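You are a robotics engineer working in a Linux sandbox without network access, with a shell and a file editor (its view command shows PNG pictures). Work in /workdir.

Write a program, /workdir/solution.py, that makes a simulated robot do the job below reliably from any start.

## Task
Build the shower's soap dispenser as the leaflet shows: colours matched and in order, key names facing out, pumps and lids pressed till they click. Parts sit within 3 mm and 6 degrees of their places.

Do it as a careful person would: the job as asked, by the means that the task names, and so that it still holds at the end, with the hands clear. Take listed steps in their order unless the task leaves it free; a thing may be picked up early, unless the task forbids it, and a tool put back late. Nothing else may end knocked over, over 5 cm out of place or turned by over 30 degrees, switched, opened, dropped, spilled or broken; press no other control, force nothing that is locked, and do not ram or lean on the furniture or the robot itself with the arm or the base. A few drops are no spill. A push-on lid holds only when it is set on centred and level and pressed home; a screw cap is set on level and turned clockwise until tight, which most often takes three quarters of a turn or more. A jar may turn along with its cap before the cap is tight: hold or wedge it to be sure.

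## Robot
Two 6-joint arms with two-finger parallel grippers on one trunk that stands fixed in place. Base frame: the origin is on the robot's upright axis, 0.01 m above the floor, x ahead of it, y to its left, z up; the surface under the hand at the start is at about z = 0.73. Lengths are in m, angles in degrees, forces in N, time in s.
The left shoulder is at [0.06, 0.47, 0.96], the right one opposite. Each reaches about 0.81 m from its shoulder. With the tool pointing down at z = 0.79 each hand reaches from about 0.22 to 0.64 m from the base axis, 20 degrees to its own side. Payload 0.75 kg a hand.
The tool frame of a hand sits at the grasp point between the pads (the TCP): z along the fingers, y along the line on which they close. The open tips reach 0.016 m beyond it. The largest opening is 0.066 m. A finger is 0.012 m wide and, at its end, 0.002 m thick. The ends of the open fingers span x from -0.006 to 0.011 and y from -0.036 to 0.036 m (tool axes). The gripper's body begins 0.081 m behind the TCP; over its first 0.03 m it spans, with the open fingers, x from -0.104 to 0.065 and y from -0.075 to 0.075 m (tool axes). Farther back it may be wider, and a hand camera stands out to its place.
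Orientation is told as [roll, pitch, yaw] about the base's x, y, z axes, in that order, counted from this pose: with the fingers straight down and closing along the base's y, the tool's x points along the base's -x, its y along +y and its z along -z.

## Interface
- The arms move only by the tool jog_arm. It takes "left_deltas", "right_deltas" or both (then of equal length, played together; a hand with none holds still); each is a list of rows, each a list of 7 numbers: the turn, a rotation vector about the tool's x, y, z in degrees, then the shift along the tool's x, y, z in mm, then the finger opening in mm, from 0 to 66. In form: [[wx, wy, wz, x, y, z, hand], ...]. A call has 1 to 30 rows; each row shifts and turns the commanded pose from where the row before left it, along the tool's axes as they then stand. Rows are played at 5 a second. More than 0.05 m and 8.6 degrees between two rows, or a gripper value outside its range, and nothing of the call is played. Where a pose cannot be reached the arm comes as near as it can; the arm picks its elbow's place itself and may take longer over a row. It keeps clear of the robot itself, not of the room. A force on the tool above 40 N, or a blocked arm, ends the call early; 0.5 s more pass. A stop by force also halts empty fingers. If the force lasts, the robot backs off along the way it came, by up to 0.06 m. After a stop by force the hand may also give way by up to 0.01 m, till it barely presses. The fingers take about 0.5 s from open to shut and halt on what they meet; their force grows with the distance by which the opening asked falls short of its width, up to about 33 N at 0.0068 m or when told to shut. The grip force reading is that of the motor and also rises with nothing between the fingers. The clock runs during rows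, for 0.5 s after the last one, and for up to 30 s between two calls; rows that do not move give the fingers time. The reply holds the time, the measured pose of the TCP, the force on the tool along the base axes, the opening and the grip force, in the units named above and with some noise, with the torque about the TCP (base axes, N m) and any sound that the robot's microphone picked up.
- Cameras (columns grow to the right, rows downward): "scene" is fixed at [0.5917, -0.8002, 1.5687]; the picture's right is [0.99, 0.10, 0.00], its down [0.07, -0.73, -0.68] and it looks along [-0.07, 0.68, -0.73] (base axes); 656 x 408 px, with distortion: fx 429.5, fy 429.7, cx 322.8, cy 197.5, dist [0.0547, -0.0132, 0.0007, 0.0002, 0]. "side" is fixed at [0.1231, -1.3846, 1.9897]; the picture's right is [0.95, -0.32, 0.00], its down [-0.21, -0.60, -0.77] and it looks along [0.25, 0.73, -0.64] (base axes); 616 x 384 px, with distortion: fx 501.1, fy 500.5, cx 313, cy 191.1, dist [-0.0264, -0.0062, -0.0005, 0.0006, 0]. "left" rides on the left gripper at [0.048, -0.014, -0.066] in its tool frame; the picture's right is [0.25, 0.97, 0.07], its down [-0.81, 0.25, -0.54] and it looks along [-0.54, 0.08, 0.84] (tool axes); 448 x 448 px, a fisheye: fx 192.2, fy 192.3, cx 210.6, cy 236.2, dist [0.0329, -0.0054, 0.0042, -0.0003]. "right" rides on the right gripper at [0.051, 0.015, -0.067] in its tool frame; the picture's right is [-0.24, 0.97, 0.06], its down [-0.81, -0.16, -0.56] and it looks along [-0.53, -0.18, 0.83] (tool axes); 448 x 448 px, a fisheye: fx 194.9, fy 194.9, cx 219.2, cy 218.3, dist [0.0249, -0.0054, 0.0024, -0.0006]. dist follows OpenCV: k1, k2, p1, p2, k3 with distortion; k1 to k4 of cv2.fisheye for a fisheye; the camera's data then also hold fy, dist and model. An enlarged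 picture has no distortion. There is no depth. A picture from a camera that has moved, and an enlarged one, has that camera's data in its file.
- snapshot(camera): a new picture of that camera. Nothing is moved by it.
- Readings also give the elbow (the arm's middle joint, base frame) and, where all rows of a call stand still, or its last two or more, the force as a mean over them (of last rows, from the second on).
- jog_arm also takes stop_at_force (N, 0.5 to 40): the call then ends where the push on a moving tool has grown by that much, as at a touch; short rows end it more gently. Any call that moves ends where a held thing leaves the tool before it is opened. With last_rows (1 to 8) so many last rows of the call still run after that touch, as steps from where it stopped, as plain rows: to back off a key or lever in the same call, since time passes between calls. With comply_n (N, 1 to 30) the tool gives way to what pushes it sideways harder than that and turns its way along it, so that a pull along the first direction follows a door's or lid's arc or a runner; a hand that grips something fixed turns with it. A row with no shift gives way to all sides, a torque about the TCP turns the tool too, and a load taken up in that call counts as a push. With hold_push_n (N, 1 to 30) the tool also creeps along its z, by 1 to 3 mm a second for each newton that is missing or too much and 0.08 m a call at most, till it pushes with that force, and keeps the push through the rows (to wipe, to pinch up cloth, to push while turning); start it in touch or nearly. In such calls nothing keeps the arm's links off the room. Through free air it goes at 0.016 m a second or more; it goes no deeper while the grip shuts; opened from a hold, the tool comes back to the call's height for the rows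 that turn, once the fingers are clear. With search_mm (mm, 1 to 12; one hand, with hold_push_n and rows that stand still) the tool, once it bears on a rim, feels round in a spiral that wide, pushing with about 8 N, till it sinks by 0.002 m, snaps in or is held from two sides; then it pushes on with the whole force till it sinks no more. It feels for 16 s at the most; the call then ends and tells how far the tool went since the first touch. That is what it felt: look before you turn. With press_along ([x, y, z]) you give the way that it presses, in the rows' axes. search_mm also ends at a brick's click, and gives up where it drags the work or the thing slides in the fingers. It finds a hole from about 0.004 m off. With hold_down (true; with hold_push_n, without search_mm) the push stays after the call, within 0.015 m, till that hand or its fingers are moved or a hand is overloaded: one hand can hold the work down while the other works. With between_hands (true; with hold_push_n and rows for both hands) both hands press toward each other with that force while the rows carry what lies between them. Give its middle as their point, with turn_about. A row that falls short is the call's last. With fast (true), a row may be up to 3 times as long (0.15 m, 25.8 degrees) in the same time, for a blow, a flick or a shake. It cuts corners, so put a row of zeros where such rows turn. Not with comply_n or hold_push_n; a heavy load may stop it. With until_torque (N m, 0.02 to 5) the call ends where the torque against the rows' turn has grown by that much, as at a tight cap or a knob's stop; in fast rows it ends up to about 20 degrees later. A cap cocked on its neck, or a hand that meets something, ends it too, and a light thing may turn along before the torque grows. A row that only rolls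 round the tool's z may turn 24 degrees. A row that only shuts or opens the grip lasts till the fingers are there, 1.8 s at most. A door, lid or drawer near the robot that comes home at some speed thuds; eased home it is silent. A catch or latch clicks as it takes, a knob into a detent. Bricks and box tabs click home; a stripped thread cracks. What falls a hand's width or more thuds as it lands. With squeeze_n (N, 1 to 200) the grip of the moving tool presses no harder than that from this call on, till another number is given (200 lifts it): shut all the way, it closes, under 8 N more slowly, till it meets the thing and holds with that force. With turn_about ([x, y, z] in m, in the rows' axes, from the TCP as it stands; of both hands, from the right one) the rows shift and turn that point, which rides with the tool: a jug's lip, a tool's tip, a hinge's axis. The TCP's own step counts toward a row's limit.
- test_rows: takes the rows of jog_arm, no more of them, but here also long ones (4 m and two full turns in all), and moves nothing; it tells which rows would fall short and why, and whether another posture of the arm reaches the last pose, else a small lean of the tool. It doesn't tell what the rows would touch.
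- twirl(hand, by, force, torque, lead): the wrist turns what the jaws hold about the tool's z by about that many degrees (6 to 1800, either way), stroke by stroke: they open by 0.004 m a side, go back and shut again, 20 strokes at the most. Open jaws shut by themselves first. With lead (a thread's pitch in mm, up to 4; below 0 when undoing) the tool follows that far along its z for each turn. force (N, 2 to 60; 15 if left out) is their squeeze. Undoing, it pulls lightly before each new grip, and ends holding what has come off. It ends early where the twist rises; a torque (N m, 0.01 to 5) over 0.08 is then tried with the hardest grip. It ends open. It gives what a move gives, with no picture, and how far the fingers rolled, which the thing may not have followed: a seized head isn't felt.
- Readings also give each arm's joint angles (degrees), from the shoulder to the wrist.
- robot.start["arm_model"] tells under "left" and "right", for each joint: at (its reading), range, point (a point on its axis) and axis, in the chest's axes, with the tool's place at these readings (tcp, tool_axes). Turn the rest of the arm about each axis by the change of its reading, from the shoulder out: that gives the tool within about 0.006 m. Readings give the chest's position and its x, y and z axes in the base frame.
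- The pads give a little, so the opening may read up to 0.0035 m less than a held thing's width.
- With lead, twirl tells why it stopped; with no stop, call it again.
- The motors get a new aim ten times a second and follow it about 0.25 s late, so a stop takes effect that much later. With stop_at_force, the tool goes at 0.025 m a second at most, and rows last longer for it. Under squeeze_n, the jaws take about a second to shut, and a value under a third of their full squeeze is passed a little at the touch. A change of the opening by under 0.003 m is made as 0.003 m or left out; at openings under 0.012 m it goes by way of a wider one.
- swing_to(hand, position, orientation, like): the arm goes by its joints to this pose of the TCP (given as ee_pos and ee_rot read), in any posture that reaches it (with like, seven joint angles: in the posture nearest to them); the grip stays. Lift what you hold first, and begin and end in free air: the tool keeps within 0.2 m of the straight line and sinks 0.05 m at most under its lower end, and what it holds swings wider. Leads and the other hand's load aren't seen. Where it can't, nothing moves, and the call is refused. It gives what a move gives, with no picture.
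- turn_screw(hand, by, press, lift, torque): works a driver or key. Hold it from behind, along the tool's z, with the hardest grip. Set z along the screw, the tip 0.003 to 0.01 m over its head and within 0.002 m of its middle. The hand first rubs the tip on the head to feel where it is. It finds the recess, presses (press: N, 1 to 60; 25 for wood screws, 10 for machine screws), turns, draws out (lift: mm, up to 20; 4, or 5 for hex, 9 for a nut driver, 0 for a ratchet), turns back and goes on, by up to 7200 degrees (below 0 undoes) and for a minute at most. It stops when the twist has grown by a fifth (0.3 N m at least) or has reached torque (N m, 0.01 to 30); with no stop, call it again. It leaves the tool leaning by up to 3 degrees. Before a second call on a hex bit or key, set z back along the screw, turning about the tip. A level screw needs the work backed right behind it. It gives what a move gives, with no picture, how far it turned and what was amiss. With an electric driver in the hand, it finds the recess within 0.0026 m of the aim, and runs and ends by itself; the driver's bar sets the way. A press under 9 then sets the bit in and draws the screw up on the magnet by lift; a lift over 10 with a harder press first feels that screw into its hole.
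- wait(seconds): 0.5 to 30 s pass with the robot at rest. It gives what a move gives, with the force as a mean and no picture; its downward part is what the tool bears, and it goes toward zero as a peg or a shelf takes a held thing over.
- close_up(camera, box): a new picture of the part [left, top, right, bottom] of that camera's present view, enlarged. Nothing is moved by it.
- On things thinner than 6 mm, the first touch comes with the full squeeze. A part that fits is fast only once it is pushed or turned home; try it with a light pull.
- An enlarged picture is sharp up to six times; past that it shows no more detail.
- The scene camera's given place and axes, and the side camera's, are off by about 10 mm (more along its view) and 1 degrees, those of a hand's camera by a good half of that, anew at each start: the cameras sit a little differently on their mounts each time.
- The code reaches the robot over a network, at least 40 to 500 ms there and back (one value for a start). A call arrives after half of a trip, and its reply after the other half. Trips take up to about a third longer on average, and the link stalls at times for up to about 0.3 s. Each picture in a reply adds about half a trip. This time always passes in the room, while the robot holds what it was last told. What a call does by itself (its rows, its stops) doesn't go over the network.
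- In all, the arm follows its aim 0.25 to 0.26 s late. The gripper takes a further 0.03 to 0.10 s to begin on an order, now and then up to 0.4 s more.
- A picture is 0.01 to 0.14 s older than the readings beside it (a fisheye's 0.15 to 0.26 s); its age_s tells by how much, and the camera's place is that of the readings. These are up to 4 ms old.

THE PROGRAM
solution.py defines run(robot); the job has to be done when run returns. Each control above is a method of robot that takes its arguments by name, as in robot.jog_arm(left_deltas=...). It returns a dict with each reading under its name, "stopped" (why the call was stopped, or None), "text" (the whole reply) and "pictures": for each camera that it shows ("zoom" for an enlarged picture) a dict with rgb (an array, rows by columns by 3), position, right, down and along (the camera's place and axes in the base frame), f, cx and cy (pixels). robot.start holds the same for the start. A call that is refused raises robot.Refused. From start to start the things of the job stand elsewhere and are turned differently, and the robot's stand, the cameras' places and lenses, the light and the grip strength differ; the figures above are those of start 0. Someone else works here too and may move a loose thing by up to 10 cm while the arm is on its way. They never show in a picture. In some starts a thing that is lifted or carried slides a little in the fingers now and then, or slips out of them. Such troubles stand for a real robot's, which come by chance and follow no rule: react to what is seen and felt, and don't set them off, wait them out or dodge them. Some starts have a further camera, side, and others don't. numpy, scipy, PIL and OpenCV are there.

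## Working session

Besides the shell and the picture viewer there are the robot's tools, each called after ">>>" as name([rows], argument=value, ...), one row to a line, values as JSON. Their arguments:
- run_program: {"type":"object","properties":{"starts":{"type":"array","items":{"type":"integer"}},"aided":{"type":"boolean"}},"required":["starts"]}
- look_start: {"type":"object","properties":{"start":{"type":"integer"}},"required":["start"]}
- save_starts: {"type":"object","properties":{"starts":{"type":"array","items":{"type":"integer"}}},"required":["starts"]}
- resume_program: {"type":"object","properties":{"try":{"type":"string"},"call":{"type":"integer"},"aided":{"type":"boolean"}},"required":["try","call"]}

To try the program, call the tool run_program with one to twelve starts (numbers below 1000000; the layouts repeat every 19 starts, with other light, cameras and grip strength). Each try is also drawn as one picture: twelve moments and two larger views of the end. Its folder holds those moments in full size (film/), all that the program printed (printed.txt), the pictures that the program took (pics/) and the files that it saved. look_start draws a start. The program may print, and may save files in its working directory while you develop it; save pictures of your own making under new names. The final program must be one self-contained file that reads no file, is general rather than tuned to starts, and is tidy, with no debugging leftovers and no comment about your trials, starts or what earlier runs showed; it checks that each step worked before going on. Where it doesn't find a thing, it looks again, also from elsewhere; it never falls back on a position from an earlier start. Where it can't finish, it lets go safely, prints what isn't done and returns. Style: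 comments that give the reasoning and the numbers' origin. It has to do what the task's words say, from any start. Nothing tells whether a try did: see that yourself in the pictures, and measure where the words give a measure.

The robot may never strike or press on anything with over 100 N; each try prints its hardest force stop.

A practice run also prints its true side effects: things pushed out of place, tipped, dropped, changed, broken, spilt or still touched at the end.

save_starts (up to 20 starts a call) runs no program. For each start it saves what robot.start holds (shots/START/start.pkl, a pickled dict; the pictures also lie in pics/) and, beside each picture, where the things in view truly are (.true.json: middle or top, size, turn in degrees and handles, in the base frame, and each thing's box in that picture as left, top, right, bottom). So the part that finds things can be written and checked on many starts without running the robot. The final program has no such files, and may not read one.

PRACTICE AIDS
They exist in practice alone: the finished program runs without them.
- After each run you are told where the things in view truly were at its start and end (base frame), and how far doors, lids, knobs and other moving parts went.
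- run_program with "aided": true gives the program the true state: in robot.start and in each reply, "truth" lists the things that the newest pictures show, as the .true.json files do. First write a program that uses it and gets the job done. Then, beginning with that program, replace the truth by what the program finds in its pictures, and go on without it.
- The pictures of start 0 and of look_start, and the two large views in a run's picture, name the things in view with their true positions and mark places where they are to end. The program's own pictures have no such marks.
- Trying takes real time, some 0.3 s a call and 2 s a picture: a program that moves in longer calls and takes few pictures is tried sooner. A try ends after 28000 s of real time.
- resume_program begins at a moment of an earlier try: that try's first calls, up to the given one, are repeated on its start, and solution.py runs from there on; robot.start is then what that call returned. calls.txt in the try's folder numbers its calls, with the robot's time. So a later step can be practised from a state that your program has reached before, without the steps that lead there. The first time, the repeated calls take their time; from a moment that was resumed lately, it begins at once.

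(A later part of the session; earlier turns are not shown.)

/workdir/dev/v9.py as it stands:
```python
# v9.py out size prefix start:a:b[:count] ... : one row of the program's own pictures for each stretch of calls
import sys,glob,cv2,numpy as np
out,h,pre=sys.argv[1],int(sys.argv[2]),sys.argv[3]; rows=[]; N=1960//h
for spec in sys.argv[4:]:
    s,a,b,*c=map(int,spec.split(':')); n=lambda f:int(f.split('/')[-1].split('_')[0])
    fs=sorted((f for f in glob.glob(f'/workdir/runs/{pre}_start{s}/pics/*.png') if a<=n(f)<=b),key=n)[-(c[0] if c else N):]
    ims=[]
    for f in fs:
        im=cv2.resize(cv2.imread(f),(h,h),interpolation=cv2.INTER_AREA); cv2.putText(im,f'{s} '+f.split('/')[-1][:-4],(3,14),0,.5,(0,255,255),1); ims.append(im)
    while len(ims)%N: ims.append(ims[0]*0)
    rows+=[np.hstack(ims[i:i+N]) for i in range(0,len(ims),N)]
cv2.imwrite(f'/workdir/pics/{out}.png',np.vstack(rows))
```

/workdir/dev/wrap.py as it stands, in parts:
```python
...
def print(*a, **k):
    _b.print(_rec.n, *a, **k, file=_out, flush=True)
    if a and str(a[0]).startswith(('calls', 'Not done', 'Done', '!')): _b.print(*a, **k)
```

View /workdir/pics/w1.png

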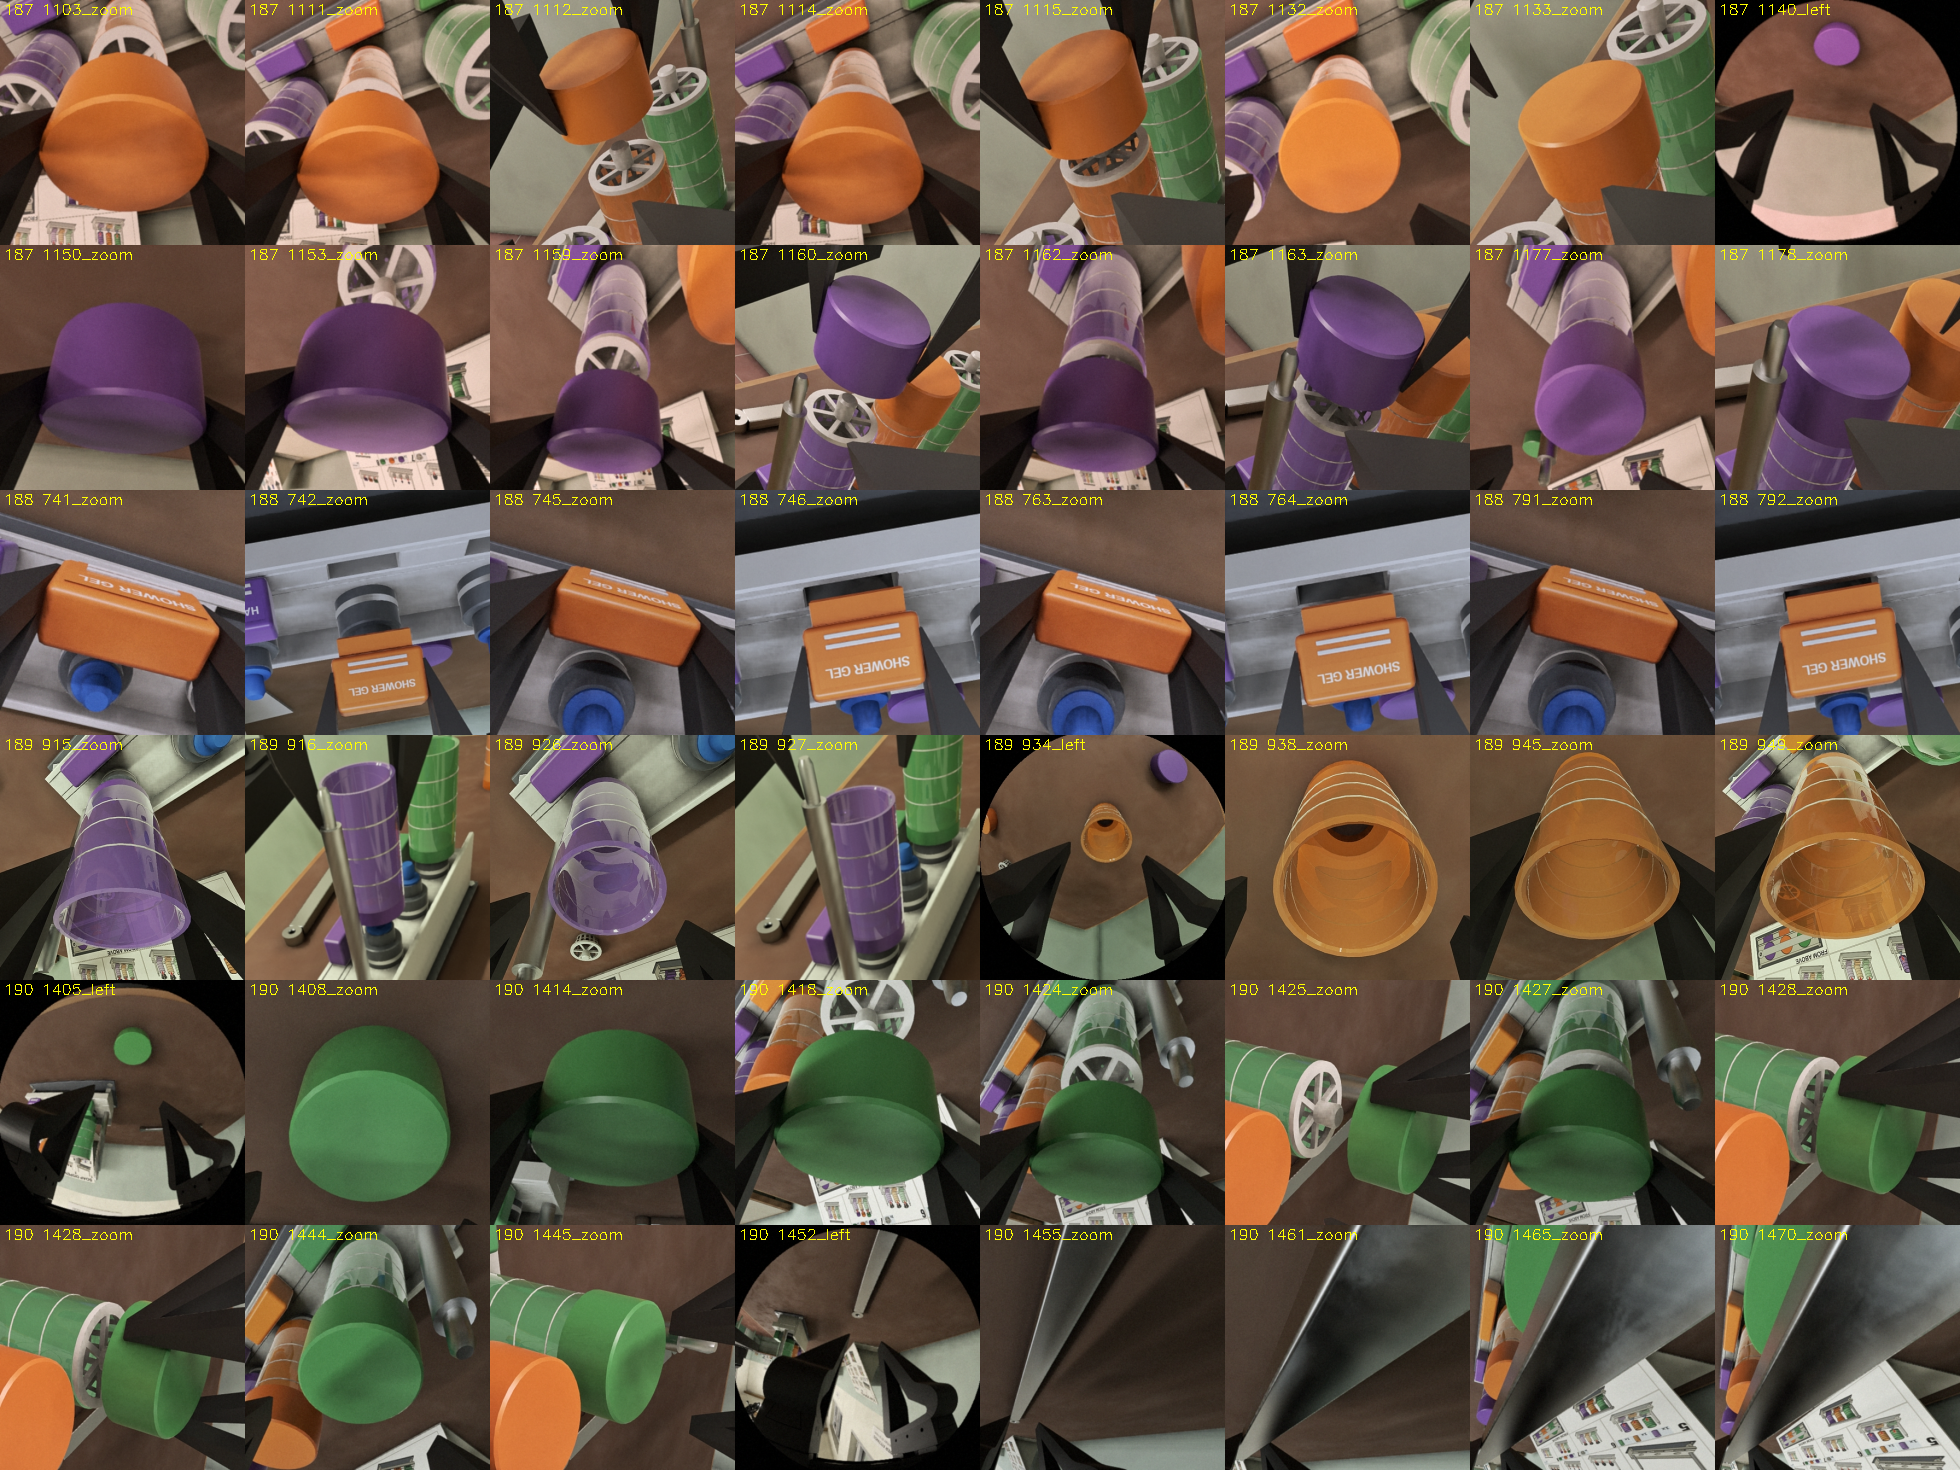

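View /workdir/pics/w2.png

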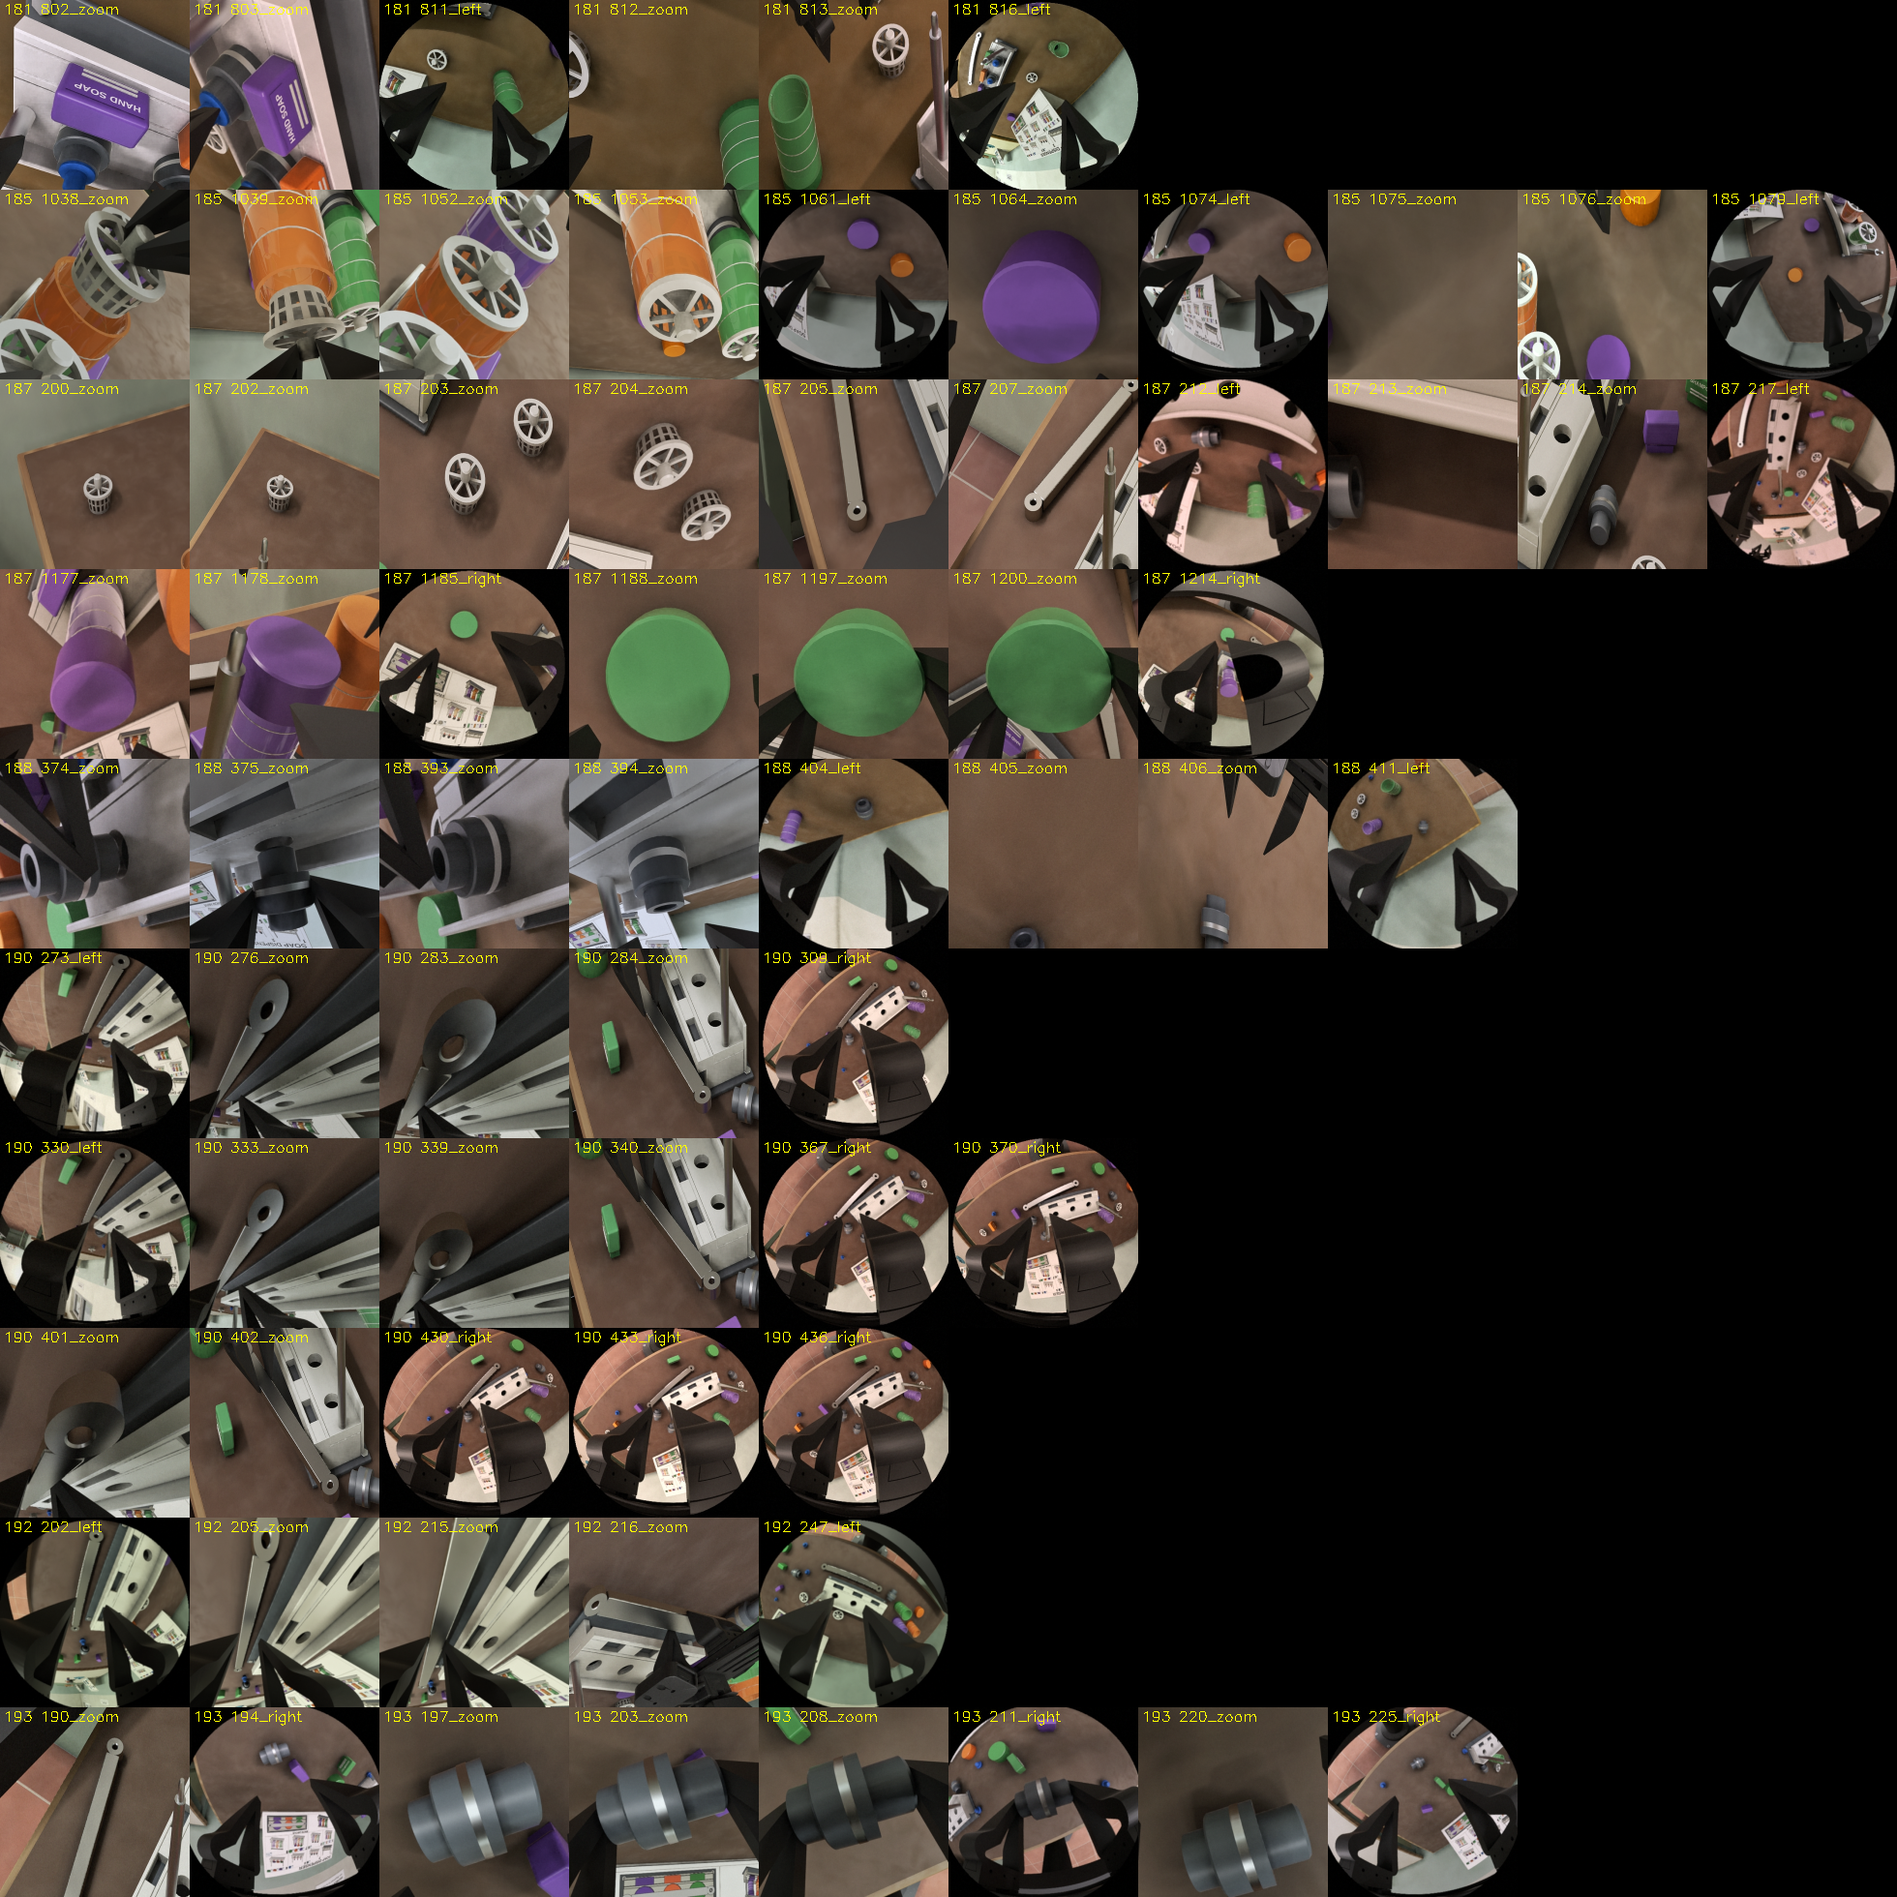

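```bash
cd /workdir && cat > dev/t71.py <<'EOF'
import sys,glob
for r in sys.argv[1:]:
    L=[l.split() for l in open(f'/workdir/runs/{r}/calls.txt') if l[0].isdigit()]
    calls=[int(l[0]) for l in L if l[3]=='close_up']; pics=sorted(int(f.split('/')[-1].split('_')[0]) for f in glob.glob(f'/workdir/runs/{r}/pics/*_zoom.png'))
    print(r,len(calls),len(pics),[(int(l[0]),int(l[0])+[p-c for c,p in zip(calls,pics) if c<int(l[0])][-1]) for l in L if l[3]=='wait'],pics[-1])
EOF
python dev/t71.py 049_start187 049_start188 049_start189 049_start190; sed -n 1410,1470p runs/049_start190/calls.txt | awk '{printf "%s:%s:%s ", $1,$2,$4}'
```

```text
049_start187 252 252 [(1140, 1207), (1141, 1208)] 1333
049_start188 268 268 [(796, 853)] 1521
049_start189 261 261 [(946, 1006)] 1347
049_start190 281 281 [(1423, 1492), (1424, 1493), (1460, 1530), (1461, 1531)] 1602
1410:3062.5:jog_arm 1411:3064.5:jog_arm 1412:3065.8:jog_arm 1413:3068.7:jog_arm 1414:3071.2:jog_arm 1415:3072.7:jog_arm 1416:3074.0:jog_arm 1417:3075.4:jog_arm 1418:3076.9:jog_arm 1419:3078.2:jog_arm 1420:3080.0:jog_arm 1421:3082.7:jog_arm 1422:3083.6:swing_to 1423:3085.3:wait 1424:3087.1:wait 1425:3088.8:jog_arm 1426:3090.5:jog_arm 1427:3093.1:jog_arm 1428:3094.0:swing_to 1429:3100.8:jog_arm 1430:3105.7:jog_arm 1431:3107.2:swing_to 1432:3113.9:jog_arm 1433:3118.0:jog_arm 1434:3118.2:snapshot 1435:3119.3:swing_to 1436:3126.1:jog_arm 1437:3128.6:jog_arm 1438:3130.3:swing_to 1439:3137.0:jog_arm 1440:3139.4:jog_arm 1441:3140.7:swing_to 1442:3145.8:jog_arm 1443:3146.0:close_up 1444:3146.5:close_up 1445:3149.8:swing_to 1446:3156.5:jog_arm 1447:3158.8:jog_arm 1448:3159.8:swing_to 1449:3164.9:jog_arm 1450:3166.0:swing_to 1451:3172.8:jog_arm 1452:3176.9:jog_arm 1453:3177.1:close_up 1454:3178.8:jog_arm 1455:3180.8:jog_arm 1456:3182.4:jog_arm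 1457:3184.1:jog_arm 1458:3186.7:jog_arm 1459:3187.6:swing_to 1460:3189.3:wait 1461:3191.1:wait 1462:3192.8:jog_arm 1463:3194.8:jog_arm 1464:3197.3:jog_arm 1465:3198.3:swing_to 1466:3205.1:jog_arm 1467:3209.8:jog_arm 1468:3211.2:swing_to 1469:3217.9:jog_arm 1470:3220.7:jog_arm 
```

```bash
cd /workdir && python dev/v9.py w1 245 049 187:1195:1240 188:815:890:16 189:950:1040:16 190:1465:1525:16 190:1525:1590:16
```

```text
(no output)
```

View /workdir/pics/w1.png

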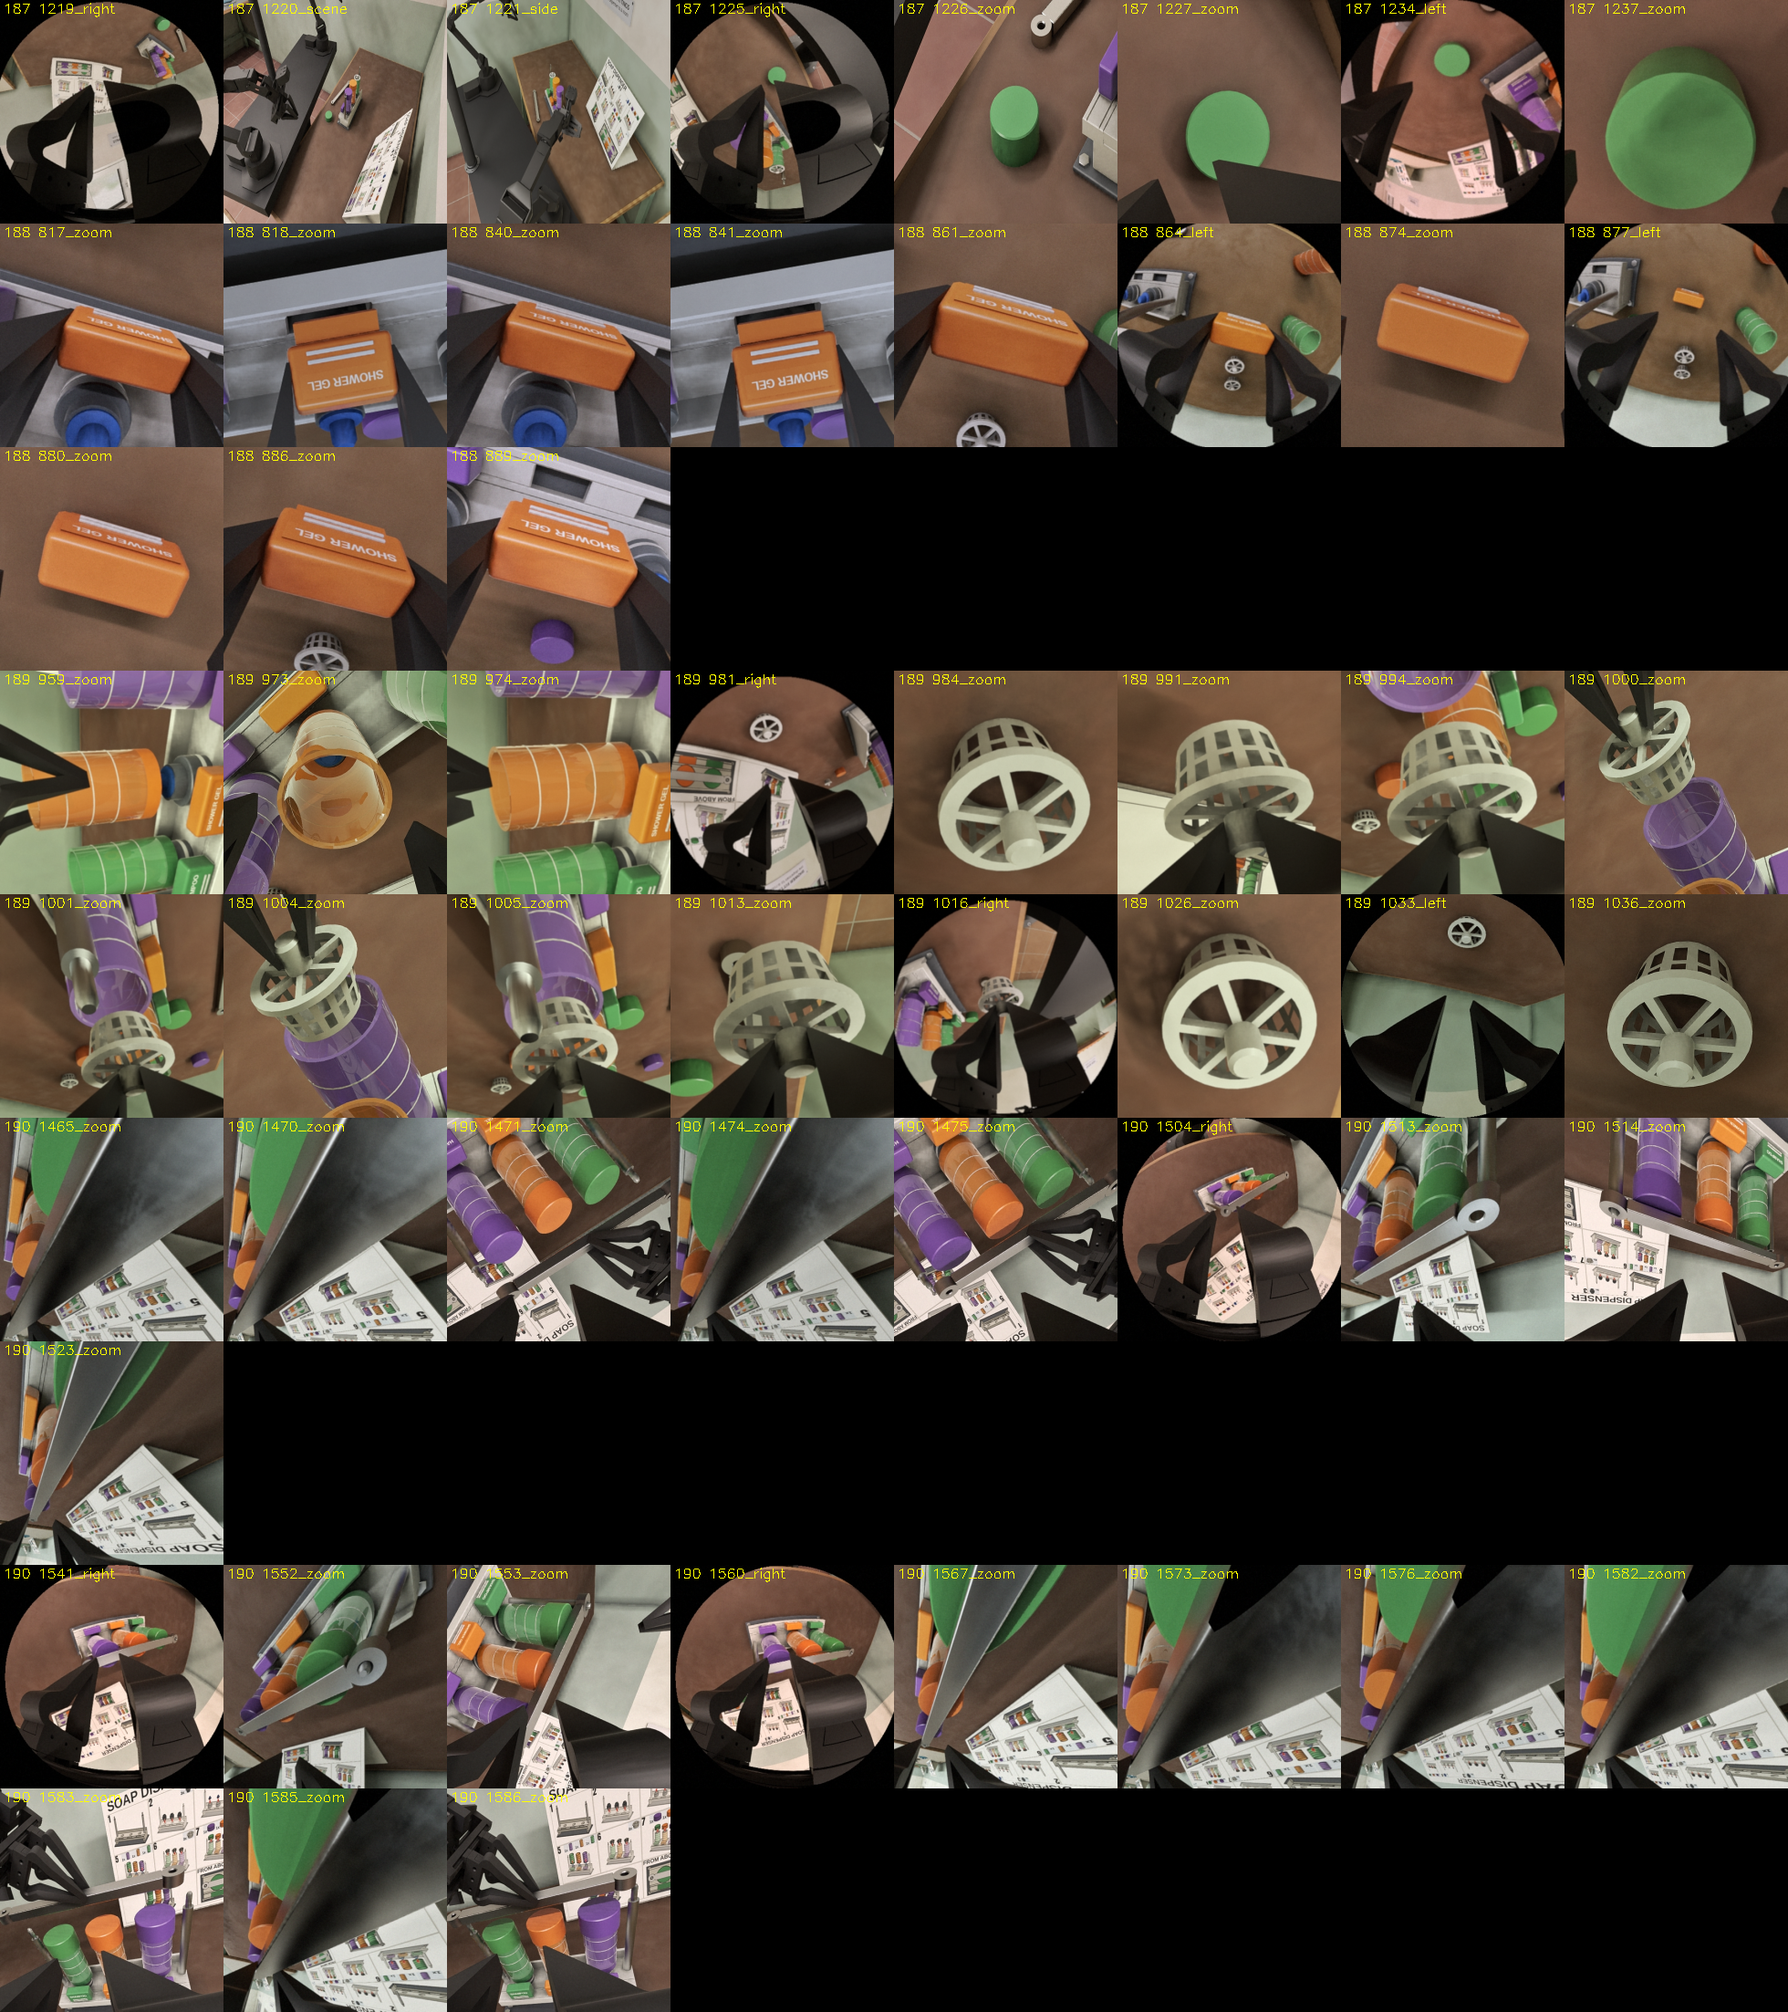

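```bash
cd /workdir && cmp solution.py dev/final_1.py && echo same && wc -l solution.py && python -m py_compile solution.py && echo compiled && grep -nE "open\(|pickle|imwrite|\.save\(|truth|#DEV|np\.load" solution.py | head; grep -nE "^(import|from) " solution.py; ls; ls -d */ | head -20
```

```text
same
2204 solution.py
compiled
8:import contextlib
9:import dataclasses
10:import functools
11:import itertools
13:import cv2
14:import numpy as np
15:from scipy.sparse.csgraph import dijkstra
16:from scipy.spatial import KDTree
17:from scipy.spatial.distance import cdist
18:from scipy.spatial.transform import Rotation
__pycache__
dev
old
pics
runs
shots
solution.py
src
start0
__pycache__/
dev/
old/
pics/
runs/
shots/
src/
start0/
```

```bash
cd /workdir && d=$(find . -maxdepth 3 -type d -name "*049*" | sort); echo "$d"; for f in $(find $d -name printed.txt | sort -u); do echo "== $f"; tail -n 8 $f; done
```

```text
./runs/049_start181
./runs/049_start182
./runs/049_start185
./runs/049_start186
./runs/049_start187
./runs/049_start188
./runs/049_start189
./runs/049_start190
./runs/049_start191
./runs/049_start192
./runs/049_start193
./runs/049_start194
== ./runs/049_start181/printed.txt
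Done: the dispenser is built.
== ./runs/049_start182/printed.txt
Done: the dispenser is built.
== ./runs/049_start185/printed.txt
Done: the dispenser is built.
== ./runs/049_start186/printed.txt
Done: the dispenser is built.
== ./runs/049_start187/printed.txt
Done: the dispenser is built.
== ./runs/049_start188/printed.txt
Done: the dispenser is built.
== ./runs/049_start189/printed.txt
Done: the dispenser is built.
== ./runs/049_start190/printed.txt
Done: the dispenser is built.
== ./runs/049_start191/printed.txt
Done: the dispenser is built.
== ./runs/049_start192/printed.txt
Done: the dispenser is built.
== ./runs/049_start193/printed.txt
Done: the dispenser is built.
== ./runs/049_start194/printed.txt
Done: the dispenser is built.
```

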